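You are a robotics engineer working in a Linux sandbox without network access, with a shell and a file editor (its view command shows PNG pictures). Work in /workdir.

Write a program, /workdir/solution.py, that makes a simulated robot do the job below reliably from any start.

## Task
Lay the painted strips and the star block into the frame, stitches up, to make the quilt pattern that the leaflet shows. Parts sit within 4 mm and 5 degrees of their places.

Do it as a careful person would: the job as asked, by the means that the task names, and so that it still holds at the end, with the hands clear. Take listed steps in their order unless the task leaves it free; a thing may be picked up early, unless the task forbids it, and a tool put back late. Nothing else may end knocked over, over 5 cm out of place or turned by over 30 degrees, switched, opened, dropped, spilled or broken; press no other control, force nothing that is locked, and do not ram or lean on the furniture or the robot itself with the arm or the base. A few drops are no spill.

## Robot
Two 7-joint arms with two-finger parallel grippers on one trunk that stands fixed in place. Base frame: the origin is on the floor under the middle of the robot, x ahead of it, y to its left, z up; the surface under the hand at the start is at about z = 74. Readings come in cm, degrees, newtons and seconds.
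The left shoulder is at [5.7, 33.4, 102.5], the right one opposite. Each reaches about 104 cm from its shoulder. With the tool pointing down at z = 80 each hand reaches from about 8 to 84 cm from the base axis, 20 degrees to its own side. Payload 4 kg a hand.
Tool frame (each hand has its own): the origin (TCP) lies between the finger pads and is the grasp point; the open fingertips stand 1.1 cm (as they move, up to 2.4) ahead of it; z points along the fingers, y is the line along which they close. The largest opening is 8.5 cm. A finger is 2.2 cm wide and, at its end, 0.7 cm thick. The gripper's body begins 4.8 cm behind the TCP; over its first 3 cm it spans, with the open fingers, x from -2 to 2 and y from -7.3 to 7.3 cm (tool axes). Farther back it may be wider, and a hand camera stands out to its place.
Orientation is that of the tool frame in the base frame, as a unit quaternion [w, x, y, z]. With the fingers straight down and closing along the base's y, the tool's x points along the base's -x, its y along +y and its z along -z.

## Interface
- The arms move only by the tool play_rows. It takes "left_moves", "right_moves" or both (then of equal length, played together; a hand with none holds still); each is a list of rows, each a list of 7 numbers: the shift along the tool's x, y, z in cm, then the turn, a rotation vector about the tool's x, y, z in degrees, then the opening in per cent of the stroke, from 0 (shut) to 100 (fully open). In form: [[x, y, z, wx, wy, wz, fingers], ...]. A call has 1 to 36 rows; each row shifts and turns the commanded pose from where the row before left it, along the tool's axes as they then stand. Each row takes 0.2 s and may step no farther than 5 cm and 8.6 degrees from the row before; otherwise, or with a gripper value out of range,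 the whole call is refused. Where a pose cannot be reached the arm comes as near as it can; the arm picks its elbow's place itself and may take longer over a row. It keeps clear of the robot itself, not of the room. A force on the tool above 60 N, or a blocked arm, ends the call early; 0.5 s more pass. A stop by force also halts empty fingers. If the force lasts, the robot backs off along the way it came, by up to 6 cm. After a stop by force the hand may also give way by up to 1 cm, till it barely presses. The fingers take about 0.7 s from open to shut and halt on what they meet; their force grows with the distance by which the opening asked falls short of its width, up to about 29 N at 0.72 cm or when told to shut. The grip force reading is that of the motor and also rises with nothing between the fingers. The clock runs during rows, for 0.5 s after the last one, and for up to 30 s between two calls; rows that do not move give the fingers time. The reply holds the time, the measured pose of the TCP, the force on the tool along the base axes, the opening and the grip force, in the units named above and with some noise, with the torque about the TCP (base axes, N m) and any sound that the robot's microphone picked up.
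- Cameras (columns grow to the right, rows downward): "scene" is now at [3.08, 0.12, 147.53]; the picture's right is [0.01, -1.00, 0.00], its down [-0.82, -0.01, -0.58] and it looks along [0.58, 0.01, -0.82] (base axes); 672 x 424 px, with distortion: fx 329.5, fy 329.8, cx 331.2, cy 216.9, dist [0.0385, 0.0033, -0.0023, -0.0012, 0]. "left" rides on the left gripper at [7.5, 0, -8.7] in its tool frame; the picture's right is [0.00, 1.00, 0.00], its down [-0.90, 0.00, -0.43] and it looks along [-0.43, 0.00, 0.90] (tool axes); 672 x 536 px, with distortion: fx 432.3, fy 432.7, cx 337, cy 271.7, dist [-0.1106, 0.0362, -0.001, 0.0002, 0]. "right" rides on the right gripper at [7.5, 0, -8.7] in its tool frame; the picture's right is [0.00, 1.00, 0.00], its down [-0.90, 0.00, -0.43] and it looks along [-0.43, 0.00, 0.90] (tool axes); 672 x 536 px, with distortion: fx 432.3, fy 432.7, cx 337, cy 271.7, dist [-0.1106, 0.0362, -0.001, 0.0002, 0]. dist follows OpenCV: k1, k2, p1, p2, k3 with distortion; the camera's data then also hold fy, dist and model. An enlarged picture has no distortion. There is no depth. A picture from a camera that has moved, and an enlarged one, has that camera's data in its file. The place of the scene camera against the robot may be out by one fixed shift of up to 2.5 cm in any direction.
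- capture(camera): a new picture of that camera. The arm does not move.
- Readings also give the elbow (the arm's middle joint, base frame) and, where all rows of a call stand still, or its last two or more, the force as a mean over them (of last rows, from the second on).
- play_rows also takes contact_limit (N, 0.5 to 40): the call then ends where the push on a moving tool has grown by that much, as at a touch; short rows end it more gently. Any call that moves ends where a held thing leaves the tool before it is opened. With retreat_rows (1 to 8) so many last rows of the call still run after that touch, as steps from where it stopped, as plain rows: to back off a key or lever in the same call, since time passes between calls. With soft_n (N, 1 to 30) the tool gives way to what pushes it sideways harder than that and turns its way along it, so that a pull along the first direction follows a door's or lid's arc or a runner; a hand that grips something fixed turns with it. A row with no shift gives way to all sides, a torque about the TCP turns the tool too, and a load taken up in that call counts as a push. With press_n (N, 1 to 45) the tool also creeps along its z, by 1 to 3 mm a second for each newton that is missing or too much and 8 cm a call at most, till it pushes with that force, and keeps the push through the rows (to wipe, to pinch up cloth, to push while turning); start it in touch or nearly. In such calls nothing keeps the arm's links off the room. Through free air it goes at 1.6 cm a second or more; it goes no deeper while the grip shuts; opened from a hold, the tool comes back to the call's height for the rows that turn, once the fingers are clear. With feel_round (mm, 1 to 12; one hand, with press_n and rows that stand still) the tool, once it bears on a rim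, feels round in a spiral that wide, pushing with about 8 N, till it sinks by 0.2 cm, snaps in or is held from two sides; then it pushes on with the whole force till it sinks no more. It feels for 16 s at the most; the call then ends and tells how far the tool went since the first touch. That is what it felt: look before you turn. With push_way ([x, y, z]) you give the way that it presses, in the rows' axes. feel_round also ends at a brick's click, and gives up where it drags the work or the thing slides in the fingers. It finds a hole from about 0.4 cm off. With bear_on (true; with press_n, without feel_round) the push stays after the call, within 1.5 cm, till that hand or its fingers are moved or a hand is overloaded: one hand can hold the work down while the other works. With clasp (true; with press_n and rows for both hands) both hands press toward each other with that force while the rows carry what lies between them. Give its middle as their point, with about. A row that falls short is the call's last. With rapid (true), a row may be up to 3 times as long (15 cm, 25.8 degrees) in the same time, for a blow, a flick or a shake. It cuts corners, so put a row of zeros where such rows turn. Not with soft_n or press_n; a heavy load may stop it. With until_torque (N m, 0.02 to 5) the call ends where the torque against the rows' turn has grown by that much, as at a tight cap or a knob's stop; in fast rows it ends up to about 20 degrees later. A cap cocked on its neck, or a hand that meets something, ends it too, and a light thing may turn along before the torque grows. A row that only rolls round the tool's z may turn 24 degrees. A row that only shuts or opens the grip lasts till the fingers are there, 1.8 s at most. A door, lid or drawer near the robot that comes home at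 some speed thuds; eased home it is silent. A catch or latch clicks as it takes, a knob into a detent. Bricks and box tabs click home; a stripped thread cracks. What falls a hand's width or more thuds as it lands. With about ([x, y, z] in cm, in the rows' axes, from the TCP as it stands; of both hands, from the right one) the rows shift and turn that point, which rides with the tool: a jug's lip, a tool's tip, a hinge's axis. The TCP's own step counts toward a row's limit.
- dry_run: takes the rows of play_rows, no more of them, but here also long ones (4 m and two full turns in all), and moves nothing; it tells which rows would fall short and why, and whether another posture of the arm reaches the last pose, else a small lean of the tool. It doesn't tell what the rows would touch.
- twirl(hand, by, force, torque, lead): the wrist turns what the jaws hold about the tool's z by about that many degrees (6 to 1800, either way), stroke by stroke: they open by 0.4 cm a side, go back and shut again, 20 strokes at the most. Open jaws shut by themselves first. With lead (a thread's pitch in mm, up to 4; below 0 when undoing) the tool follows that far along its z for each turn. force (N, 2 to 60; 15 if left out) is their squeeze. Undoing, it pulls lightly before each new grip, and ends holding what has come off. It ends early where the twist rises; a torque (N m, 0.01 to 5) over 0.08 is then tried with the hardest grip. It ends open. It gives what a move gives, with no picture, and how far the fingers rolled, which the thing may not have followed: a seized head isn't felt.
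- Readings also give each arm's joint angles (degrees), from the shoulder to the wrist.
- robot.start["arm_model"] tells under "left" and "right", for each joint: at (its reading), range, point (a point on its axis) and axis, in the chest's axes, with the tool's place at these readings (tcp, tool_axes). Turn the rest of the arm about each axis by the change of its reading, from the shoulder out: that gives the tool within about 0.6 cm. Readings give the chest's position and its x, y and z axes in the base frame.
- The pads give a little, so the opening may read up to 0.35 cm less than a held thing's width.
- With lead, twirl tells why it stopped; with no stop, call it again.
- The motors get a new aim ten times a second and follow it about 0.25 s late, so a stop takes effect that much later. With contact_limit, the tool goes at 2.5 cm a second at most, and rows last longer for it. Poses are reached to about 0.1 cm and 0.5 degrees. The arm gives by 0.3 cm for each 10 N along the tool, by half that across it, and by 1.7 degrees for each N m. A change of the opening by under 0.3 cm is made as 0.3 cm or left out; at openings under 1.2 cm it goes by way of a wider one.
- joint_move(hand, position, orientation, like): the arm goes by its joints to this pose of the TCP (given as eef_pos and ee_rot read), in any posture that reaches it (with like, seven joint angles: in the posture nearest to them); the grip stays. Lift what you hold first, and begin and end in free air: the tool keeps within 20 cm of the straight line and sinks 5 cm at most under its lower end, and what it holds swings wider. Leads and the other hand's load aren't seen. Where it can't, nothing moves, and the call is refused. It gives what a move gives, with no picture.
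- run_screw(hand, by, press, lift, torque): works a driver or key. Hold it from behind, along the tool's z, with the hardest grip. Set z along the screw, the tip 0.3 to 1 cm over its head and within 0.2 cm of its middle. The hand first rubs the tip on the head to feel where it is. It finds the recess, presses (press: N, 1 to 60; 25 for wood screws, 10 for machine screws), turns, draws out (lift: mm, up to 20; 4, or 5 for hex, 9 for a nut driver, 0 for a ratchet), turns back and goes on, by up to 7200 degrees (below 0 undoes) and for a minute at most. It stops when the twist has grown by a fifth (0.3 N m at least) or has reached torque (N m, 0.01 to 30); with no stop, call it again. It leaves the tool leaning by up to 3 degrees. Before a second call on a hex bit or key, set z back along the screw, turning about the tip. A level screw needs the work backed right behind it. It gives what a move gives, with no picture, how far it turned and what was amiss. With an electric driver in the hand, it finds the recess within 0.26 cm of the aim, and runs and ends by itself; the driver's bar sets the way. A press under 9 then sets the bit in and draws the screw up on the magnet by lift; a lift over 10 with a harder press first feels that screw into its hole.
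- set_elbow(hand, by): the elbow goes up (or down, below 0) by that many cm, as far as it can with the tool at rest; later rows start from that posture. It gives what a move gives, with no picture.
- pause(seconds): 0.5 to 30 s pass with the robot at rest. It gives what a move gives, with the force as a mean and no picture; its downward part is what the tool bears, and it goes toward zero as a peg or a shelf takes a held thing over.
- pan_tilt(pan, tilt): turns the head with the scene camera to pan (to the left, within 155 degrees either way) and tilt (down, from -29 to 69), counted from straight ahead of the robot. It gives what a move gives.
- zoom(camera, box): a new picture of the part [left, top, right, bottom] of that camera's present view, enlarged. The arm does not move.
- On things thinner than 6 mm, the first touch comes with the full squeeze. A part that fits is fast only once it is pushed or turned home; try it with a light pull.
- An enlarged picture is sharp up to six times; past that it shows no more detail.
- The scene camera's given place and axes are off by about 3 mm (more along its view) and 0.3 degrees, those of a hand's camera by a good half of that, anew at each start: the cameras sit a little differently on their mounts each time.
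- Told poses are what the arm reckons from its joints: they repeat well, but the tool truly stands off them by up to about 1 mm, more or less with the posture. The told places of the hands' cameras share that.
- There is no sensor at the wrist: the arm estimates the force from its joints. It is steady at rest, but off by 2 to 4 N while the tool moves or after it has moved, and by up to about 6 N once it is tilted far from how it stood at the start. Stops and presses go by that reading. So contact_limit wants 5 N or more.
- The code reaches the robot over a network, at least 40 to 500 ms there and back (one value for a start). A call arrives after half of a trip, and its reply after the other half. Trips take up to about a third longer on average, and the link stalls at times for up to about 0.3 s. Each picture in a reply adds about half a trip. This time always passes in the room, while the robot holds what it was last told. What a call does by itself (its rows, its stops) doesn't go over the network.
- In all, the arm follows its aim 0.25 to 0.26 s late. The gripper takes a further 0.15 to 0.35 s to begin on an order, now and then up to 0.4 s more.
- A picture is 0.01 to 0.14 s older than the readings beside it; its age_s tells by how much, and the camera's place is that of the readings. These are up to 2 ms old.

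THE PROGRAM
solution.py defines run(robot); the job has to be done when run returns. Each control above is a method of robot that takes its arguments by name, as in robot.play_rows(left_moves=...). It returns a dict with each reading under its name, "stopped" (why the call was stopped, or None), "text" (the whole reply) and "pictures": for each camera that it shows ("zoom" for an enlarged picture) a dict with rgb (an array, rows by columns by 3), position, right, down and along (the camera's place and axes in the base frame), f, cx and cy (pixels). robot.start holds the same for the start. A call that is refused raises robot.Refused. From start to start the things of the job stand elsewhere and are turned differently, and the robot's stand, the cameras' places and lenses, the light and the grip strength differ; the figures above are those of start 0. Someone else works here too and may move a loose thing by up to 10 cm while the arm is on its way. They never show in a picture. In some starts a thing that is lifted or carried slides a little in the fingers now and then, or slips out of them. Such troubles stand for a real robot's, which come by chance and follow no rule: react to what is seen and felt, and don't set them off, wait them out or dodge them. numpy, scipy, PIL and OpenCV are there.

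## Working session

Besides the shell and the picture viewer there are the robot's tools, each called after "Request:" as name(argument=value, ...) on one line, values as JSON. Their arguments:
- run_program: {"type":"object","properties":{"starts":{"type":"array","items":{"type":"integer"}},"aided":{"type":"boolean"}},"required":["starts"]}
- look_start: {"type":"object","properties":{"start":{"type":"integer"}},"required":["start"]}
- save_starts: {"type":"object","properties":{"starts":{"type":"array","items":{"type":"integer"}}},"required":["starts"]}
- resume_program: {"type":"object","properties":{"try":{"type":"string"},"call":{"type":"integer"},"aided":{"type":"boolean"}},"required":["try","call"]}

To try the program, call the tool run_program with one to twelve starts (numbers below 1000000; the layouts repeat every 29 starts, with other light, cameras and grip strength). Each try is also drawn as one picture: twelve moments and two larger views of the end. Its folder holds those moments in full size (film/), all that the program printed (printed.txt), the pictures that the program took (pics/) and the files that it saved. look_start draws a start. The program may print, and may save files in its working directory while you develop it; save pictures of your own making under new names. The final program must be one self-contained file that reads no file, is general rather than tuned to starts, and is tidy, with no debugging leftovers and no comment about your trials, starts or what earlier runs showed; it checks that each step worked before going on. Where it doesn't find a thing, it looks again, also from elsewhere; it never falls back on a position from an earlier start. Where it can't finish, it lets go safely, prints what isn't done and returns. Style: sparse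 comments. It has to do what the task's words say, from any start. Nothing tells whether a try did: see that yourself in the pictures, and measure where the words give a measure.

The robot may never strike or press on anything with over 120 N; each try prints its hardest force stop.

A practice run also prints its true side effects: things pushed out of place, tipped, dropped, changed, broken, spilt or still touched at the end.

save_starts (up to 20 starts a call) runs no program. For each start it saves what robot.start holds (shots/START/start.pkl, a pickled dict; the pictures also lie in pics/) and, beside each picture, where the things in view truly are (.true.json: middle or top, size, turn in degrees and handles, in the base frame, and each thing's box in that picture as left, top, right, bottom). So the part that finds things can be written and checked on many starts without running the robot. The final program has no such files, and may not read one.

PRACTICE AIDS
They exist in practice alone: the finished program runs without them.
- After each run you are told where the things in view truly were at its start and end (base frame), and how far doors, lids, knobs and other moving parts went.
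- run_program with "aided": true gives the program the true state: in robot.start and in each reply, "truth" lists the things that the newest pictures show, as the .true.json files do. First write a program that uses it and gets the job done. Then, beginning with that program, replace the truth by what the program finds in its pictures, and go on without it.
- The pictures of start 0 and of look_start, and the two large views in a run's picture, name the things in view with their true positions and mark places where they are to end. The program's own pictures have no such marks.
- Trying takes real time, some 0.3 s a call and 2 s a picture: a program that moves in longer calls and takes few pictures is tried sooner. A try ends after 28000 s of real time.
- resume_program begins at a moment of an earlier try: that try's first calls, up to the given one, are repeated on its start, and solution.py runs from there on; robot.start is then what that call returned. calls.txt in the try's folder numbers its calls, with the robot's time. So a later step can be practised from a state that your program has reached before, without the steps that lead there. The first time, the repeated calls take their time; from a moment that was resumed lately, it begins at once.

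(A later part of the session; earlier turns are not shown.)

Request:
run_program(starts=[0])

```text
start 0: the program ran to its end; ended at 123 s after 78 calls; force stops 0; side effects: none; picture: runs/006_start0/film.png
truly, at the start (base frame, cm): short white strip middle [35.7, 15.6, 75.7], turned -58.0 degrees; long white strip middle [74.2, 0.5, 76.6], turned 33.0 degrees; short brown strip middle [77.4, 25.2, 76.6], turned 8.0 degrees; short orange strip middle [55.8, -16.5, 76.2], turned 124.0 degrees; long brown strip middle [56.4, 23.6, 76.6], turned -82.0 degrees; long orange strip middle [77.6, -30.8, 76.2], turned 171.0 degrees; short teal strip middle [74.5, 15.0, 76.2], turned 34.0 degrees; short cream strip middle [44.3, -35.8, 75.7], turned 160.0 degrees; long teal strip middle [55.2, -34.2, 76.2], turned -90.0 degrees; long cream strip middle [60.8, 32.5, 75.9], turned -90.0 degrees; short green strip middle [66.4, -33.3, 75.9], turned -90.0 degrees; short yellow strip middle [44.0, 18.0, 74.9], turned -88.0 degrees; long green strip middle [36.9, -21.0, 75.0], turned -52.0 degrees; long yellow strip middle [67.5, 33.9, 75.5], turned -117.0 degrees; short blue strip middle [60.3, -36.2, 75.5], turned 98.0 degrees; long blue strip middle [40.2, 32.7, 74.6], turned 87.0 degrees
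truly, at the end (base frame, cm): short white strip middle [35.7, 15.6, 75.7], turned -58.0 degrees; long white strip middle [74.2, 0.5, 76.6], turned 33.0 degrees; short brown strip middle [77.4, 25.2, 76.6], turned 8.0 degrees; short orange strip middle [55.8, -16.5, 76.2], turned 124.0 degrees; long brown strip middle [56.4, 23.6, 76.6], turned -82.0 degrees; long orange strip middle [77.6, -30.8, 76.2], turned 171.0 degrees; short teal strip middle [74.5, 15.0, 76.2], turned 34.0 degrees; short cream strip middle [44.3, -35.8, 75.7], turned 160.0 degrees; long teal strip middle [55.2, -34.2, 76.2], turned -90.0 degrees; long cream strip middle [60.8, 32.5, 75.9], turned -90.0 degrees; short yellow strip middle [44.0, 18.0, 74.9], turned -88.0 degrees; long green strip middle [36.9, -21.0, 75.0], turned -52.0 degrees; long yellow strip middle [67.5, 33.9, 75.5], turned -117.0 degrees; short blue strip middle [60.3, -36.2, 75.5], turned 98.0 degrees; long blue strip middle [40.2, 32.7, 74.6], turned 87.0 degrees; red star block middle [72.3, -21.6, 76.9], turned -111.0 degrees
 -0.16 -0.05]
 small [-0.05  0.05 -0.08 -0.   -0.16  0.22] [-0.02  0.   -0.02  0.    0.16 -0.19]
 small [ 0.09 -0.05  0.04  0.    0.16  0.  ] [-0.06  0.05  0.03 -0.   -0.32  0.  ]
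 small [ 0.03 -0.03  0.    0.    0.16  0.12] [ 0.04 -0.04  0.03  0.    0.16  0.12]
 down [-0.04  0.   -0.04 -0.   -0.32 -0.37] [-0.    0.04 -0.01  0.08  0.24  0.12]
 down [0.01 0.04 0.03 0.   0.16 0.12] [-0.03 -0.07 -0.02 -0.   -0.32  0.12]
 down [-0.03  0.03  0.07 -0.16  0.   -0.2 ] [ 0.08  0.   -0.04 -0.16  0.   -0.2 ]
 down [-0.01 -0.02  0.    0.32 -0.    0.12] [-0.02  0.04 -0.01 -0.24  0.08  0.12]
cam-tool [ 0.003 -0.032 -0.01  -0.098  0.071  0.096]
arr [-0.02  0.01  0.08  0.41  0.08 -0.16]
 trim [ 0.01 -0.02 -0.02 -0.24  0.08 -0.16]
 trim [ 0.01 -0.01 -0.02 -0.24 -0.4   0.4 ]
 trim [ 0.06  0.    0.06  0.24  0.08 -0.08]
cam-tool [ 0.019 -0.04   0.007  0.035  0.047  0.091]
 small [-0.05  0.08 -0.05 -0.24  0.08 -0.29] [-0.05 -0.01  0.01  0.24  0.08  0.27]
 small [ 0.06  0.01 -0.04  0.24  0.08  0.09] [-0.03  0.    0.04 -0.24  0.08 -0.39]
 small [-0.01 -0.04  0.02 -0.24 -0.4  -0.05] [-0.01 -0.03  0.01  0.24  0.08  0.43]
 small [-0.01  0.03 -0.03  0.24  0.08 -0.35] [-0.01  0.02 -0.02 -0.24  0.08  0.22]
 small [ 0.02  0.01 -0.02 -0.24  0.08 -0.08] [ 0.03  0.02 -0.02  0.24 -0.41 -0.08]
 small [-0.02  0.01  0.06  0.24  0.08  0.04] [-0.01 -0.01 -0.03 -0.24  0.08  0.04]
 down [ 0.01 -0.06  0.05 -0.24  0.08  0.04] [ 0.02  0.03 -0.02  0.24  0.08  0.04]
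 down [-0.   -0.01 -0.01  0.24  0.08  0.04] [-0.   -0.02 -0.02 -0.24  0.08  0.04]
 down [ 0.01 -0.02  0.04 -0.24 -0.4  -0.04] [ 0.01  0.07 -0.04  0.24  0.08 -0.04]
 down [-0.02  0.02  0.04  0.24  0.08 -0.04] [-0.01  0.    0.05 -0.24  0.08  0.12]
cam-tool [ 0.02  -0.037 -0.024 -0.044  0.119 -0.007]
roll -13.410653115189973 164.7311280099193
None None
L [ 0.24 -0.11  0.04  0.08  0.15 -0.06] [-12.6, 45.9, -38.4, 113.1, -48.1, 22.9, 30.4]
None None
R [0.01 0.04 0.02 0.33 0.17 0.19] [-23.9, 54.2, -60.6, 121.7, 14.4, 9.2, 150.2] [ 0.6 -1.2 -0.1]
roll 164.93927847172023 -13.576258934606045
None None
L [ 0.15 -0.03  0.02 -0.08  0.3   0.12] [-24.8, 55.9, -62.4, 120.9, 24.2, 10.4, 141.4]
None None
R [ 0.08  0.01 -0.04  0.03 -0.06  0.15] [-12.8, 45.5, -38.6, 114.0, -49.4, 22.8, 31.6] [-1.6 -0.7  0.7]
roll -13.74592625300815 165.14195626773022
None None
L [-0.11 -0.01  0.03 -0.13 -0.02 -0.26] [-13.1, 45.5, -39.4, 115.2, -50.3, 21.9, 32.4]
None None
R [-0.12  0.    0.01 -0.03  0.21  0.09] [-24.3, 55.3, -61.0, 119.8, 15.8, 10.8, 149.7] [-0.2 -2.4  0.4]
```

```bash
cd /workdir; ls; ls src dev runs; wc -l src/*; cat src/a_geometry.py
```

```text
dev
pics
runs
shots
solution.py
src
start0
dev:
ba.py
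build.sh
col.py
core.py
dev_mont.py
frames.pkl
m1.py
plib.py
t_cast.py
t_loc.py
util.py
x_probe.py

runs:
003_start0
004_start0
005_start0
006_start0

src:
a_geometry.py
b_vision.py
c_locate.py
d_arm.py
  141 src/a_geometry.py
  330 src/b_vision.py
   35 src/c_locate.py
  116 src/d_arm.py
  622 total
"""Lays the wooden quilt block into its frame. Lengths are in cm, angles in degrees, poses are 4 x 4 matrices."""
import itertools

import cv2
import numpy as np
from scipy.spatial.transform import Rotation

UP = np.array([0.0, 0.0, 1.0])
HANDS = ("left", "right")
SIDE = {"left": 1, "right": -1}

CELL = 1.8
PLAY = 0.04
FRAME_INNER, FRAME_OUTER, FRAME_PANEL, FRAME_RIM, FRAME_BASE = 9.1, 10.25, 8.96, 0.5, 0.9
TABLE_GUESS = 74.0

# Paints as log(red / green), log(blue / green) against neutral grey, with the spread of each.
PAINT = {
    "blue": (-0.15, 0.50, 0.12, 0.16), "yellow": (0.25, -1.40, 0.09, 0.38), "green": (-0.62, -0.36, 0.20, 0.13),
    "cream": (0.06, -0.25, 0.04, 0.06), "teal": (-0.84, 0.02, 0.25, 0.13), "orange": (0.62, -1.20, 0.11, 0.33),
    "brown": (0.56, -0.38, 0.13, 0.16), "white": (0.00, -0.04, 0.06, 0.06), "red": (1.20, -0.35, 0.25, 0.25),
}
BRIGHTNESS = {"brown": (-1.6, 0.15), "cream": (-0.25, 1.0), "white": (-0.2, 1.0)}
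PALE = ("cream", "white")
WOOD = (0.17, -0.32, 0.07, 0.09)


class Trouble(Exception):
    """A step did not work out."""


def unit(v):
    return v / np.linalg.norm(v, axis=-1, keepdims=True)


def wrap(angle, period=360.0):
    return (angle + period / 2) % period - period / 2


def rigid(position=(0, 0, 0), rotation=None):
    pose = np.eye(4)
    pose[:3, 3] = position
    if rotation is not None:
        pose[:3, :3] = rotation
    return pose


def spin(x=0.0, y=0.0, z=0.0):
    return rigid(rotation=Rotation.from_rotvec([x, y, z], degrees=True).as_matrix())


def inverse(pose):
    return rigid(-pose[:3, :3].T @ pose[:3, 3], pose[:3, :3].T)


def carry(pose, points):
    return np.asarray(points, float) @ pose[:3, :3].T + pose[:3, 3]


def shifted(pose, by):
    return rigid(by) @ pose


def twist(start, end):
    """Shift and rotation vector from one pose to another, in the axes of the first."""
    step = inverse(start) @ end
    return np.r_[step[:3, 3], Rotation.from_matrix(step[:3, :3]).as_rotvec(degrees=True)]


def stepped(pose, step):
    return pose @ rigid(step[:3]) @ spin(*step[3:])


def heading(vector):
    return np.degrees(np.arctan2(vector[1], vector[0]))


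class Box:
    def __init__(self, size, pose=None):
        self.half = np.array(size, float) / 2
        self.pose = pose

    def corners(self):
        return carry(self.pose, np.array(list(itertools.product((-1, 1), repeat=3))) * self.half)

    def skin(self, spacing):
        axes = [np.linspace(-h, h, int(np.ceil(2 * h / spacing)) + 1) for h in self.half]
        grid = np.stack(np.meshgrid(*axes), -1).reshape(-1, 3)
        return carry(self.pose, grid[(np.abs(grid) > self.half - 1e-6).any(1)])

    def distance(self, points):
        over = np.abs(carry(inverse(self.pose), points)) - self.half
        return np.linalg.norm(np.maximum(over, 0), axis=-1) + np.minimum(over.max(-1), 0)

    def hides(self, eye, points, margin=0.0):
        local = inverse(self.pose)
        origin = carry(local, eye)
        way = carry(local, points) - origin + 1e-9
        a, b = (-self.half - margin - origin) / way, (self.half + margin - origin) / way
        enter, leave = np.minimum(a, b).max(-1), np.maximum(a, b).min(-1)
        return (enter < leave) & (leave > 0) & (enter < 1)


class Part(Box):
    """A strip or the block: x runs along it and z leaves its stitched face."""

    def __init__(self, name, paint, cells, height):
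        spans = (cells[1] - cells[0], cells[3] - cells[2])
        super().__init__((max(spans) * CELL - PLAY, min(spans) * CELL - PLAY, height))
        self.name, self.paint, self.cells = name, paint, cells
        self.marked = False

    def at(self, pose):
        return Box(2 * self.half, pose)


def log_cabin():
    """The parts in the leaflet's order, with their cells as (left, right, bottom, top) on its 10 x 10 grid."""
    parts = []
    for ring, (dark, light) in enumerate((("blue", "yellow"), ("green", "cream"), ("teal", "orange"), ("brown", "white"))):
        lo, hi, height = ring, 10 - ring, 1.3 + 0.7 * ring
        parts += [Part(f"long {dark} strip", dark, (lo, hi, lo, lo + 1), height),
                  Part(f"short {dark} strip", dark, (lo, lo + 1, lo + 1, hi), height),
                  Part(f"long {light} strip", light, (lo + 1, hi, hi - 1, hi), height),
                  Part(f"short {light} strip", light, (hi - 1, hi, lo + 1, hi - 1), height)]
    return parts + [Part("star block", "red", (4, 6, 4, 6), 4.1)]


def fingertip(gap):
    """How far the fingertips stand ahead of the TCP at this opening."""
    return 2.41 - 0.94 * (5.701 - np.sqrt(5.715 ** 2 - (gap / 2 - 0.5) ** 2))


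def finger_boxes(gap):
    tip, boxes = fingertip(gap), []
    for side in (-1, 1):
        for width, inner, outer, front, back in ((2.2, 0, 0.7, 0, 3.8), (1.5, 0.6, 1.35, 0.85, 3.8), (2.8, 0, 1.6, 3.5, 4.6),
                                                 (2.8, 0, 3.3, 4.1, 5.4), (3.9, 0, 4.3, 5.2, 7.2)):
            middle = (0, side * (gap + inner + outer) / 2, tip - (front + back) / 2)
            boxes.append(Box((width, outer - inner, back - front), rigid(middle)))
    return boxes
```

```bash
cd /workdir; cat src/b_vision.py
```

```text
def lookup(image, uv):
    flat = uv.reshape(-1, 2).astype(np.float32)
    count = len(flat)
    padded = np.resize(flat, (count // 1024 + 1, 1024, 2))
    values = cv2.remap(image, padded, None, cv2.INTER_LINEAR, borderMode=cv2.BORDER_REPLICATE)
    return values.reshape(-1, *image.shape[2:])[:count].reshape(*uv.shape[:-1], *image.shape[2:])


def chroma(rgb):
    log = np.log(rgb + 8.0)
    return np.stack([log[..., 0] - log[..., 1], log[..., 2] - log[..., 1], log.max(-1)], -1)


def colour_cast(picture):
    """The tint of the largest near-neutral bright area, which is the table top."""
    tint = chroma(cv2.blur(picture["rgb"].astype(np.float32), (5, 5)))[::3, ::3].reshape(-1, 3)
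    tint = tint[tint[:, 2] > np.median(tint[:, 2]) - 0.1]
    centre = np.array([0.05, -0.04])
    for radius in (0.18, 0.1, 0.05, 0.03):
        near = np.linalg.norm(tint[:, :2] - centre, axis=1) < radius
        if near.any():
            centre = np.median(tint[near, :2], axis=0)
    return centre


def resembles(tint, colour):
    a, b, spread_a, spread_b = colour
    far = ((tint[..., 0] - a) / spread_a) ** 2 + ((tint[..., 1] - b) / spread_b) ** 2
    return (1 / (1 + (far / 3) ** 3)).astype(np.float32)


def told_pose(picture):
    axes = np.stack([picture["right"], picture["down"], picture["along"]], 1)
    return rigid(picture["position"], Rotation.from_matrix(axes).as_matrix())


class View:
    """A picture with its camera. `mount` corrects the told camera pose; `tool` and `gap` place the fingers in it."""

    def __init__(self, picture, cast, mount, tool=None, gap=None):
        self.told = told_pose(picture)
        self.pose, self.tool = self.told @ mount, tool
        self.focal = np.array([picture["f"], picture.get("fy", picture["f"])])
        self.centre = np.array([picture["cx"], picture["cy"]])
        self.lens = np.array(picture.get("dist", np.zeros(5)), float)
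        self.rgb = picture["rgb"].astype(np.float32)
        self.smooth = cv2.GaussianBlur(self.rgb, (0, 0), 0.7)
        self.tint = chroma(self.smooth) - np.r_[cast, 0].astype(np.float32)
        self.free = np.zeros(self.rgb.shape[:2], np.float32)
        self.free[2:-2, 2:-2] = 1
        self.paints = {}
        if tool is not None:
            for box in finger_boxes(gap):
                self.blank(self.free, Box(2 * box.half + (0.2, 0.08, 0.1), tool @ box.pose))
        self.tint[..., 2] -= np.percentile(self.tint[..., 2][self.free > 0], 60)

    @property
    def eye(self):
        return self.pose[:3, 3]

    def project(self, points):
        local = carry(inverse(self.pose), points)
        depth = np.maximum(local[..., 2], 0.05)
        x, y = local[..., 0] / depth, local[..., 1] / depth
        k1, k2, p1, p2, _ = self.lens
        r2 = np.minimum(x * x + y * y, 2.5)
        scale = 1 + k1 * r2 + k2 * r2 * r2
        bent = np.stack([x * scale + 2 * p1 * x * y + p2 * (r2 + 2 * x * x),
                         y * scale + 2 * p2 * x * y + p1 * (r2 + 2 * y * y)], -1)
        return np.clip(bent * self.focal + self.centre, -5000, 5000)

    def rays(self, uv):
        matrix = np.array([[self.focal[0], 0, self.centre[0]], [0, self.focal[1], self.centre[1]], [0, 0, 1]])
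        flat = cv2.undistortPoints(np.asarray(uv, float).reshape(-1, 1, 2), matrix, self.lens).reshape(-1, 2)
        return unit(np.c_[flat, np.ones(len(flat))] @ self.pose[:3, :3].T)

    def blank(self, image, box):
        outline = cv2.convexHull(self.project(box.skin(2.0)).round().astype(np.int32))
        cv2.fillConvexPoly(image, outline, 0)

    def shows(self, points):
        return lookup(self.free, self.project(points)) > 0.99

    def paint(self, name):
        """How much each pixel looks like this paint, 0 to 1."""
        if name not in self.paints:
            light = self.tint[..., 2]
            low, high = BRIGHTNESS.get(name, (-3.0, 3.0))
            like = resembles(self.tint, PAINT[name]) * np.clip(np.minimum(light - low, high - light) / 0.15 + 0.5, 0, 1)
            if name == "white":
                small = cv2.resize(light, None, fx=0.125, fy=0.125, interpolation=cv2.INTER_AREA)
                around = cv2.medianBlur(np.clip(small * 100 + 150, 0, 255).astype(np.uint8), 21)
                around = cv2.resize((around.astype(np.float32) - 150) / 100, light.shape[::-1])
                like *= np.clip((light - around - 0.03) / 0.1, 0, 1)
            self.paints[name] = like.astype(np.float32)
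        return self.paints[name]


class Edges:
    """Sample points on the edges of a box, each with the normals of the two faces that meet there."""

    def __init__(self, half, spacing, most):
        rows = []
        for k in range(3):
            i, j = (k + 1) % 3, (k + 2) % 3
            count = int(np.clip(round(2 * half[k] / spacing), 3, most))
            run = 2 * half[k] - 0.3
            for si, sj, step in itertools.product((-1, 1), (-1, 1), range(count)):
                one, two, along = si * np.eye(3)[i], sj * np.eye(3)[j], np.eye(3)[k]
                point = one * half[i] + two * half[j] + along * run * ((step + 0.5) / count - 0.5)
                rows.append(np.r_[point, one, two, along * run / count, np.sqrt(2 * half[k]) / count])
        rows = np.array(rows)
        self.point, self.one, self.two, self.run, self.weight = rows[:, :3], rows[:, 3:6], rows[:, 6:9], rows[:, 9:12], rows[:, 12]

    def seen_from(self, eye):
        """How squarely each of the two faces is seen, and the direction across the edge from the first to the second."""
        sight = eye[..., None, :] - self.point
        one, two = (sight * self.one).sum(-1), (sight * self.two).sum(-1)
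        norm = np.hypot(one, two)
        one, two = one / norm, two / norm
        return one, two, one[..., None] * self.two - two[..., None] * self.one


def agreement(part, edges, views, rotations, positions, blur):
    """For many poses at once: how well the outline and the paint of the part agree with the views, 0 to 1."""
    total, weight = np.zeros(len(positions)), np.full(len(positions), 1.0)
    for view in views:
        one, two, across = edges.seen_from(np.einsum("nji,nj->ni", rotations, view.eye - positions))
        reach = max(blur, 1.6 * np.linalg.norm(view.eye - positions[0]) / view.focal[0])
        local = edges.point + np.stack([-across, across]) * reach
        uv = view.project(local @ rotations.transpose(0, 2, 1) + positions[:, None])
        colour, like = lookup(view.smooth, uv), lookup(view.paint(part.paint), uv)
        contrast = np.linalg.norm(colour[0] - colour[1], axis=-1) / (colour.mean((0, 3)) + 25)
        first, second = one > 0, two > 0
        counted = (first | second) * (lookup(view.free, uv).min(0) > 0.99) * edges.weight
        if part.paint in PALE:
            first, second = first & (rotations[:, 2] @ edges.one.T > 0.6), second & (rotations[:, 2] @ edges.two.T > 0.6)
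        painted = np.where(first & second, like.mean(0), (like[0] - like[1]) * (1.0 * first - second))
        sharp = np.minimum(contrast / 0.3, 1)
        total += (counted * np.where(first | second, 0.6 * painted + 0.4 * sharp, 0.8 * sharp)).sum(1)
        weight += counted.sum(1)
    return total / weight


def search_pose(part, views, pose, spread, rng, rounds=6):
    """Random search round a pose; spread is (sideways, up, yaw, pitch)."""
    edges = Edges(part.half, 1.5, 6)
    level = unit(np.cross(UP, pose[:3, np.abs(pose[2, :2]).argmin()]))
    first = np.array([spread[0], *spread], float)
    mean, scale = np.zeros(5), first
    for blur in np.geomspace(0.45, 0.1, rounds):
        tries = mean + rng.standard_normal((110, 5)) * scale
        tries[0] = mean
        turns = Rotation.from_rotvec(tries[:, 3:4] * UP, degrees=True) * Rotation.from_rotvec(tries[:, 4:] * level, degrees=True)
        rotations, positions = turns.as_matrix() @ pose[:3, :3], pose[:3, 3] + tries[:, :3]
        score = agreement(part, edges, views, rotations, positions, blur) - 0.004 * ((tries / first)[:, [2, 4]] ** 2).sum(1)
        best = np.argsort(-score)[:10]
        mean, scale = tries[best[:5]].mean(0), 0.75 * tries[best].std(0) + 0.25 * scale
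    return rigid(positions[best[0]], rotations[best[0]])


def trace(view, points, runs, across, reach, hidden=(), ridge=False):
    """Finds the edge (or line of stitches) near each short piece of line. Returns its offset, a weight and what is in view."""
    pixel = np.linalg.norm(points - view.eye, axis=1) / view.focal[0]
    span = max(reach, 2 * pixel.mean())
    flank = 0.2 if ridge else pixel.mean()
    steps = np.arange(-span - 2 * flank, span + 2 * flank, pixel.mean() / 2)
    lines = points[:, None] + runs[:, None] * np.linspace(-0.45, 0.45, 7)[:, None]
    uv = view.project(lines[:, :, None] + across[:, None, None] * steps[:, None])
    seen = (lookup(view.free, view.project(lines)) > 0.99).all(1)
    for box in hidden:
        seen &= ~box.hides(view.eye, lines[:, ::3], 0.03).any(1)
    profile = lookup(view.smooth if pixel.mean() < 0.03 else view.rgb, uv).mean(1)
    usable = lookup(view.free, uv[:, 3]) > 0.99
    k = int(round(2 * flank / pixel.mean()))
    before, after = np.roll(profile, k, 1), np.roll(profile, -k, 1)
    if ridge:
        response = np.linalg.norm(profile - (before + after) / 2, axis=2) - 0.5 * np.linalg.norm(before - after, axis=2)
        response = cv2.GaussianBlur(response, (0, 0), max(0.1 / pixel.mean(), 1), sigmaY=0.01)
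    else:
        response = np.linalg.norm(before - after, axis=2)
    strength = response / (profile.mean(2).mean(1, keepdims=True) + 25)
    peak = (response >= np.roll(response, 1, 1)) & (response >= np.roll(response, -1, 1)) & (np.abs(steps) <= span) & usable
    best = (peak * np.sqrt(np.clip(strength, 0, 0.6)) * np.exp(-0.7 * (steps / span) ** 2)).argmax(1)
    rows, near = np.arange(len(best))[:, None], np.clip(best[:, None] + np.arange(-3, 4), 0, len(steps) - 1)
    mass = np.maximum(response[rows, near] - 0.6 * response[rows, best[:, None]], 0) + 1e-9
    clear = np.clip((strength[rows[:, 0], best] - 0.05) / 0.15, 0, 1) * peak[rows[:, 0], best]
    return (mass * steps[near]).sum(1) / mass.sum(1), clear * seen / pixel, seen


def outline_lines(part, stitched=True, top_only=False):
    """Returns a function that lists the lines of the part that an eye, in the part's axes, can see."""
    edges = Edges(part.half, 0.6, 14)
    length = 2 * part.half[0] - 0.2
    count = int(length / 0.9) if part.paint != "red" and stitched else 0
    seam = np.array([(length * ((i + 0.5) / count - 0.5), 0, part.half[2]) for i in range(count)]).reshape(-1, 3)

    def lines(eye):
        one, two, across = edges.seen_from(eye)
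        depth = np.abs(np.stack([edges.two, edges.one]) @ part.half) * 2
        narrow = np.stack([one, two]) * depth < 0.12
        keep = ((one > 0) | (two > 0)) & ~((one > 0) & (two > 0) & narrow.any(0))
        if top_only:
            keep &= edges.point[:, 2] > part.half[2] - 1e-6
        rounding = 0.05 * (np.abs(one) + np.abs(two) - 1) * ((one > 0) * 1.0 - (two > 0))
        found = [((edges.point - across * rounding[:, None])[keep], edges.run[keep], across[keep], False)]
        if count and unit(eye - seam[count // 2])[2] > 0.35:
            runs = np.tile([length / count, 0, 0], (count, 1))
            found.append((seam, runs, unit(np.cross(eye - seam, runs)), True))
        return found
    return lines


def frame_lines(inner):
    """Lines of the frame, whose origin is the middle of its floor; inner ones only where the wall is bare."""
    def lines(eye):
        points, runs = [], []
        for k in range(4):
            out, along = spin(z=90 * k)[:3, :2].T
            rims = [(FRAME_OUTER, FRAME_RIM)] if eye @ out < FRAME_OUTER - 0.3 else []
            if inner and eye @ out < FRAME_INNER - 2:
                rims.append((FRAME_PANEL, 0))
            elif inner and eye @ out > FRAME_INNER + 1:
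                rims.append((FRAME_INNER, FRAME_RIM))
            for half, z in rims:
                points += [out * half + along * t + UP * z for t in np.linspace(0.8 - half, half - 0.8, 16)]
                runs += [along] * 16
        points, runs = np.array(points), np.array(runs)
        return [(points, runs, unit(np.cross(eye - points, runs)), False)]
    return lines


def constraints(view, lines, pose, reach, hidden=()):
    """Rows that tie a step of the pose to where its lines are found, the offsets, their weights and the count in view."""
    rotation, found, in_view = pose[:3, :3], [], 0
    for points, runs, across, ridge in lines(carry(inverse(pose), view.eye)):
        offset, weight, seen = trace(view, carry(pose, points), runs @ rotation.T, across @ rotation.T, reach, hidden, ridge)
        rows = np.c_[across, np.radians(np.cross(points, across)), offset, weight * (2 if ridge else 1)]
        found.append(rows[weight > 0])
        in_view += seen.sum()
    found = np.vstack(found)
    return found[:, :6], found[:, 6], found[:, 7], in_view


def solve(rows, offset, weight, prior, spread, reach):
    """Robust least squares for a step that is drawn toward `prior` by its spread."""
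    step, stiff = np.zeros(rows.shape[1]), 1 / np.asarray(spread, float) ** 2
    for width in np.geomspace(max(reach, 0.04), max(reach / 4, 0.03), 5):
        trust = weight ** 2 / (1 + ((offset - rows @ step) / width) ** 2) ** 2
        step = np.linalg.solve((rows.T * trust) @ rows + np.diag(stiff), (rows.T * trust) @ offset + stiff * prior)
    return step


def fit_pose(views, lines, pose, spread, reaches=(0.3, 0.15, 0.08), hidden=(), prior=None):
    """Fits a pose to the lines in the views. Returns it with the share of the lines that lie where they should."""
    prior = pose if prior is None else prior
    for reach in reaches:
        rows, offset, weight, counts = zip(*(constraints(view, lines, pose, reach, hidden) for view in views))
        rows, offset, weight = np.vstack(rows), np.concatenate(offset), np.concatenate(weight)
        step = solve(rows, offset, weight, twist(pose, prior), spread, reach)
        pose = stepped(pose, step)
    pixel = np.mean([np.linalg.norm(view.eye - pose[:3, 3]) / view.focal[0] for view in views])
    good = (np.abs(offset - rows @ step) < 0.03 + pixel) & (weight * pixel > 0.2)
    return pose, good.sum() / (sum(counts) + 3)


def mark_strength(part, views, pose, normal, hidden=()):
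    """How clearly the face with this normal shows stitches or the star; None if no view sees it."""
    axis, strengths = np.abs(normal).argmax(), []
    across = np.eye(3)[1 if axis != 1 else 2]
    for view in views:
        middle = normal * part.half
        if unit(carry(inverse(pose), view.eye) - middle) @ normal < 0.22:
            continue
        if part.paint == "red":
            along = np.cross(normal, across)
            points = carry(pose, [middle + a * along + b * across for a in (-0.3, 0, 0.3) for b in (-0.3, 0, 0.3)])
            value = 1.0 * (lookup(view.tint, view.project(points))[:, 0] < 0.6)
        else:
            along = np.arange(0.25 - part.half[0], part.half[0] - 0.25, 0.06)[:, None] * np.eye(3)[0]
            points = carry(pose, middle + along)
            sideways = np.linspace(-0.42, 0.42, 15)[:, None] * (pose[:3, :3] @ across)
            light = lookup(view.tint, view.project(points[:, None] + sideways))[..., 2]
            light -= np.median(light[:, [0, 1, 2, -3, -2, -1]], axis=1, keepdims=True)
            dashes = light[:, 3:-3] * (-1 if part.paint in PALE + ("yellow", "orange") else 1)
            value = np.clip((dashes.max(1) - 0.07) / 0.08, 0, 1)
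            value = 2.5 * np.abs(value - value[np.arange(len(value)) - 7])
        seen = view.shows(points)
        for box in hidden:
            seen &= ~box.hides(view.eye, points)
        if seen.mean() > 0.25:
            strengths.append(min(value[seen].mean(), 1.0))
    return max(strengths, default=None)


def plan_map(view, image, z, area, cell):
    """The image as seen from straight above, on the level z; rows run along x and columns along y."""
    x, y = np.meshgrid(np.arange(area[0], area[1], cell), np.arange(area[2], area[3], cell), indexing="ij")
    points = np.dstack([x, y, np.full_like(x, z)])
    return lookup(image, view.project(points)), points


def seeds(part, views, z, area, known, count):
    """Places and headings where the views show a patch of the part's paint and size."""
    cell, total, weight = 0.3, 0, 0.01
    for view in views:
        free = view.free.copy()
        for box in known:
            view.blank(free, box)
        layers, points = plan_map(view, np.dstack([view.paint(part.paint) * free, free]), z, area, cell)
        total, weight = total + layers[..., 0], weight + layers[..., 1]
    like = (total / weight).astype(np.float32)
    reach = int(part.half[0] / cell) + 7
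    x, y = np.mgrid[-reach:reach + 1, -reach:reach + 1] * cell
    yaws, scores = np.arange(0, 180, 7.5 if part.half[0] > 4 else 15), []
    for yaw in np.radians(yaws):
        over = np.maximum(np.abs(x * np.cos(yaw) + y * np.sin(yaw)) - part.half[0],
                          np.abs(y * np.cos(yaw) - x * np.sin(yaw)) - part.half[1])
        inside, ring = over < 0, (over > 0.7) & (over < 1.6)
        scores.append(cv2.filter2D(like, -1, (inside / inside.sum() - 0.9 * ring / ring.sum()).astype(np.float32),
                                   borderType=cv2.BORDER_CONSTANT))
    best, turn, found = np.max(scores, 0), np.argmax(scores, 0), []
    least = max(0.12, 0.4 * best.max())
    while len(found) < count and best.max() > least:
        spot = np.unravel_index(best.argmax(), best.shape)
        found.append(rigid(points[spot]) @ spin(z=yaws[turn[spot]]))
        best[part.at(found[-1]).distance(points) < 1.0 + 0.15 * part.half[0]] = 0
    return found
```

```bash
cd /workdir; cat src/c_locate.py src/d_arm.py; cat dev/build.sh dev/util.py dev/x_probe.py
```

```text
def lying(part, pose, level):
    """The pose raised or lowered till the part's lowest corner is on this level."""
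    return shifted(pose, UP * (level - part.at(pose).corners()[:, 2].min()))


def fit_spread(pose, sideways, up, yaw, tilt):
    """The spread of a step in the part's own axes, from one given for the room's."""
    upright = np.abs(pose[2, :3]) > 0.7
    return np.r_[np.where(upright, up, sideways), np.where(upright, yaw, tilt)]


def judge(part, views, pose, hidden=()):
    """Polishes a pose and turns its z toward the mark. Returns (score, pose, whether the mark was seen)."""
    pose, support = fit_pose(views, outline_lines(part, stitched=False), pose, fit_spread(pose, 0.5, 0.25, 5, 3), hidden=hidden)
    marks = [mark_strength(part, views, pose, sign * UP, hidden) for sign in (1, -1)]
    back = [0.2 if mark is None else mark for mark in marks]
    if back[1] > back[0]:
        pose = pose @ spin(x=180)
    if marks == [None, None] and pose[2, 2] < 0:
        pose = pose @ spin(x=180)
    score = agreement(part, Edges(part.half, 0.8, 12), views, pose[None, :3, :3], pose[None, :3, 3], 0.1)[0]
    return 0.6 * score + 0.4 * support + 0.15 * (max(back) - 0.5), pose, max(back) > 0.4


def identify(part, views, seed, level, rng, hidden=()):
    """The best of the ways in which the part can lie near the seed."""
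    shapes = [np.eye(4), spin(x=90)] + ([spin(y=90)] if part.half[0] < 3 else [])
    spread = (0.7, 0.3, np.clip(40 / part.half[0], 6, 25), 4)
    results = []
    for shape in shapes:
        pose = search_pose(part, views, lying(part, seed @ shape, level), spread, rng)
        results.append(judge(part, views, pose, hidden))
    return max(results, key=lambda result: result[0])


CAMERA = np.array([7.5, 0.0, -8.7])
SHOULDER = {hand: np.array([6.0, 33.0 * SIDE[hand], 102.5]) for hand in HANDS}
WRIST_BACK, REACH, STROKE = 30.95, (26.0, 73.0), 8.5


def pointing_down(position, yaw, lean=(0.0, 0.0)):
    """A tool pose whose x (the camera's side) has this heading, then leaned by a level rotation vector."""
    return rigid(position) @ spin(*lean) @ spin(z=yaw) @ spin(x=180)


def wrist(pose):
    return pose[:3, 3] - WRIST_BACK * pose[:3, 2]


def stretch(hand, pose):
    return np.linalg.norm(wrist(pose) - SHOULDER[hand])


def attitude(hand, pose, near=25.0):
    """Lean, heading and wrist roll of a tool pose; the heading is unwrapped so that the roll stays in its range."""
    axis = np.cross(-UP, pose[:3, 2])
    lean = axis / (np.linalg.norm(axis) + 1e-12) * np.degrees(np.arccos(np.clip(-pose[2, 2], -1, 1)))
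    outward = heading(wrist(pose) - SHOULDER[hand])
    roll = near + wrap(SIDE[hand] * (outward - heading((spin(*-lean) @ pose)[:3, 0])) - near)
    return lean[:2], outward - SIDE[hand] * roll, roll


def in_reach(hand, pose, spare=0.0):
    return REACH[0] < stretch(hand, pose) < REACH[1] - spare and -135 < attitude(hand, pose)[2] < 180


def leaned_in(hand, pose, pivot):
    """The pose swung about a point, toward the shoulder or away from it, till the arm can hold it."""
    axis = unit(np.cross(UP, SHOULDER[hand] - pivot))
    for angle in sorted(range(-30, 60, 3), key=abs):
        swung = rigid(pivot) @ spin(*axis * angle) @ rigid(-pivot) @ pose
        if REACH[0] + 2 < stretch(hand, swung) < REACH[1] - 1:
            return swung
    return pose


class Arm:
    def __init__(self, robot, hand):
        self.robot, self.hand = robot, hand
        self.opening = 100.0
        self.read(robot.start)
        picture = robot.start["pictures"][hand]
        self.cast, self.mount = colour_cast(picture), np.eye(4)
        self.tool_in_camera = inverse(told_pose(picture)) @ self.pose

    def read(self, reply):
        w, x, y, z = reply[f"{self.hand}_ee_rot"]
        self.pose = rigid(reply[f"{self.hand}_eef_pos"], Rotation.from_quat([x, y, z, w]).as_matrix())
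        self.gap = reply[f"{self.hand}_finger_gap"]
        self.force = np.array(reply[f"{self.hand}_wrist_force"])
        self.joints = reply[f"{self.hand}_joint angles"]

    def route(self, goals, speed):
        """Poses, one for each row, that lead through the goals and ease in and out."""
        poses, start = [], self.pose
        lean, yaw, _ = attitude(self.hand, start, self.joints[6] + 15)
        for goal in goals:
            goal_lean, goal_yaw, _ = attitude(self.hand, goal)
            turn = abs(goal_yaw - yaw) + np.linalg.norm(goal_lean - lean)
            count = int(np.ceil(1.25 * max(np.linalg.norm(goal[:3, 3] - start[:3, 3]) / speed, turn / 8.2, 0.1)))
            for t in np.arange(1, count + 1) / count:
                t -= 0.25 * np.sin(2 * np.pi * t) / (2 * np.pi)
                poses.append(pointing_down(start[:3, 3] + t * (goal[:3, 3] - start[:3, 3]), yaw + t * (goal_yaw - yaw),
                                           lean + t * (goal_lean - lean)))
            start, lean, yaw = goal, goal_lean, goal_yaw
        return poses

    def play(self, steps, **options):
        """Plays the steps at the present opening; returns why they were stopped, if they were."""
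        rows = [[*map(float, step), self.opening] for step in steps]
        for first in range(0, len(rows), 36):
            reply = self.robot.play_rows(**{f"{self.hand}_moves": rows[first:first + 36]}, **options)
            self.read(reply)
            if reply["stopped"]:
                return reply["stopped"]
        return None

    def move(self, *goals, speed=4.5, rest=0, gap=None, **options):
        if gap is not None:
            self.opening = float(np.clip(100 * gap / STROKE, 0, 100))
        poses = [self.pose] + self.route(goals, speed)
        return self.play([twist(a, b) for a, b in zip(poses, poses[1:])] + [np.zeros(6)] * rest, **options)

    def go(self, *goals, **options):
        stopped = self.move(*goals, **options)
        if stopped:
            raise Trouble(f"{self.hand} arm {stopped}")

    def grip(self, gap):
        self.move(gap=gap, rest=3)

    def trim(self, goal, tolerance=0.03, tries=4):
        """Small moves till the measured pose is on the goal."""
        for _ in range(tries):
            error = twist(self.pose, goal)
            if np.abs(error[:2]).max() < tolerance and abs(error[2]) < 2 * tolerance and np.abs(error[3:]).max() < 8 * tolerance:
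                break
            self.go(goal, speed=1.0, rest=1)

    def look(self, box=None):
        if box is None:
            picture = self.robot.capture(camera=self.hand)["pictures"][self.hand]
        else:
            picture = self.robot.zoom(camera=self.hand, box=box)["pictures"]["zoom"]
        return self.view(picture)

    def view(self, picture):
        self.pose = told_pose(picture) @ self.tool_in_camera
        return View(picture, self.cast, self.mount, self.pose, self.gap)
#!/bin/bash
cd /workdir; cat src/[a-z]_*.py > dev/core.py
import cv2,numpy as np,json,pickle,glob,os
def proj(p,P):
    d=np.asarray(P,float)-p['position']; z=d@p['along']; x=d@p['right']/z; y=d@p['down']/z
    k1,k2,p1,p2,k3=p.get('dist',np.zeros(5)); r2=x*x+y*y; s=1+k1*r2+k2*r2*r2
    return np.stack([p['f']*(x*s+2*p1*x*y+p2*(r2+2*x*x))+p['cx'], p.get('fy',p['f'])*(y*s+p1*(r2+2*y*y)+2*p2*x*y)+p['cy']],-1)
def load(path):
    p=json.load(open(path[:-4]+'.json'))
    p={k:(np.array(v,float) if isinstance(v,list) else v) for k,v in p.items()}
    p['rgb']=cv2.imread(path)[...,::-1].copy(); return p
def truth(s):
    T={}
    for c in ('scene','left','right'):
        for t in json.load(open(f'/workdir/shots/{s%29}/pics/000_{c}.true.json'))['things']: T[t['name']]=t
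    return T
def ray(p,uv):
    K=np.array([[p['f'],0,p['cx']],[0,p.get('fy',p['f']),p['cy']],[0,0,1]])
    n=cv2.undistortPoints(np.asarray(uv,float).reshape(-1,1,2),K,np.array(p.get('dist',np.zeros(5)),float)).reshape(-1,2)
    return n[:,:1]*p['right']+n[:,1:]*p['down']+p['along']
def onz(p,uv,z):
    r=ray(p,uv); return p['position']+r*((z-p['position'][2])/r[:,2:])

import pickle
def run(robot):
    A={h:Arm(robot,h) for h in HANDS}
    a=A['right']; A['left'].go(pointing_down([36,45,104],200))
    for P in ([52,-2,85],[66,-1,84]):
      goal=pointing_down(P,90)
      a.go(goal,rest=1); print('arr',twist(goal,a.pose).round(2))
      for k in range(3):
        a.go(goal,rest=1); print(' trim',twist(goal,a.pose).round(2))
      p0=a.pose; a.look(); print('cam-tool',twist(p0,a.pose).round(3))
      rng=np.random.default_rng(1)
      for k in range(6):
        goal=shifted(goal,np.r_[rng.normal(size=2)*.15,0])@spin(z=rng.normal()*.4)
        a.go(goal,rest=1); e=twist(goal,a.pose).round(2)
        a.go(goal,rest=1); print(' small',e,twist(goal,a.pose).round(2))
      for k in range(4):
        goal=shifted(goal,-UP*[2,.5,.5,1][k]); a.go(goal,speed=.5,rest=1); e=twist(goal,a.pose).round(2)
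        a.go(goal,rest=1);print(' down',e,twist(goal,a.pose).round(2))
      p0=a.pose; a.look(); print('cam-tool',twist(p0,a.pose).round(3))
    # handover clearance
    a.go(pointing_down([45,-10,95],90))
    l=A['left']
    for off,yl,yr in ((2.5,0,180),(2.0,180,0),(1.5,0,180)):
        sl=1 if yl==0 else -1
        L=pointing_down([43+sl*off,0,84],yl,(-45,0))@rigid((0,0,-2.4)); R=pointing_down([43-sl*off,0,84],yr,(45,0))@rigid((0,0,-2.4))
        print('roll',attitude('left',L)[2],attitude('right',R)[2])
        print(a.move(R@rigid((0,0,-14)),gap=3.0),l.move(L@rigid((0,0,-8)),L,gap=2.0,rest=1)); print('L',twist(L,l.pose).round(2),l.joints)
        print(a.move(R@rigid((0,0,-4)),R@rigid((0,0,-3)),rest=1),a.move(R,speed=.5,rest=1,contact_limit=8)); print('R',twist(R,a.pose).round(2),a.joints,a.force)
        robot.capture(camera='scene'); a.look()
        a.move(R@rigid((0,0,-14))); l.move(L@rigid((0,0,-14)))
```

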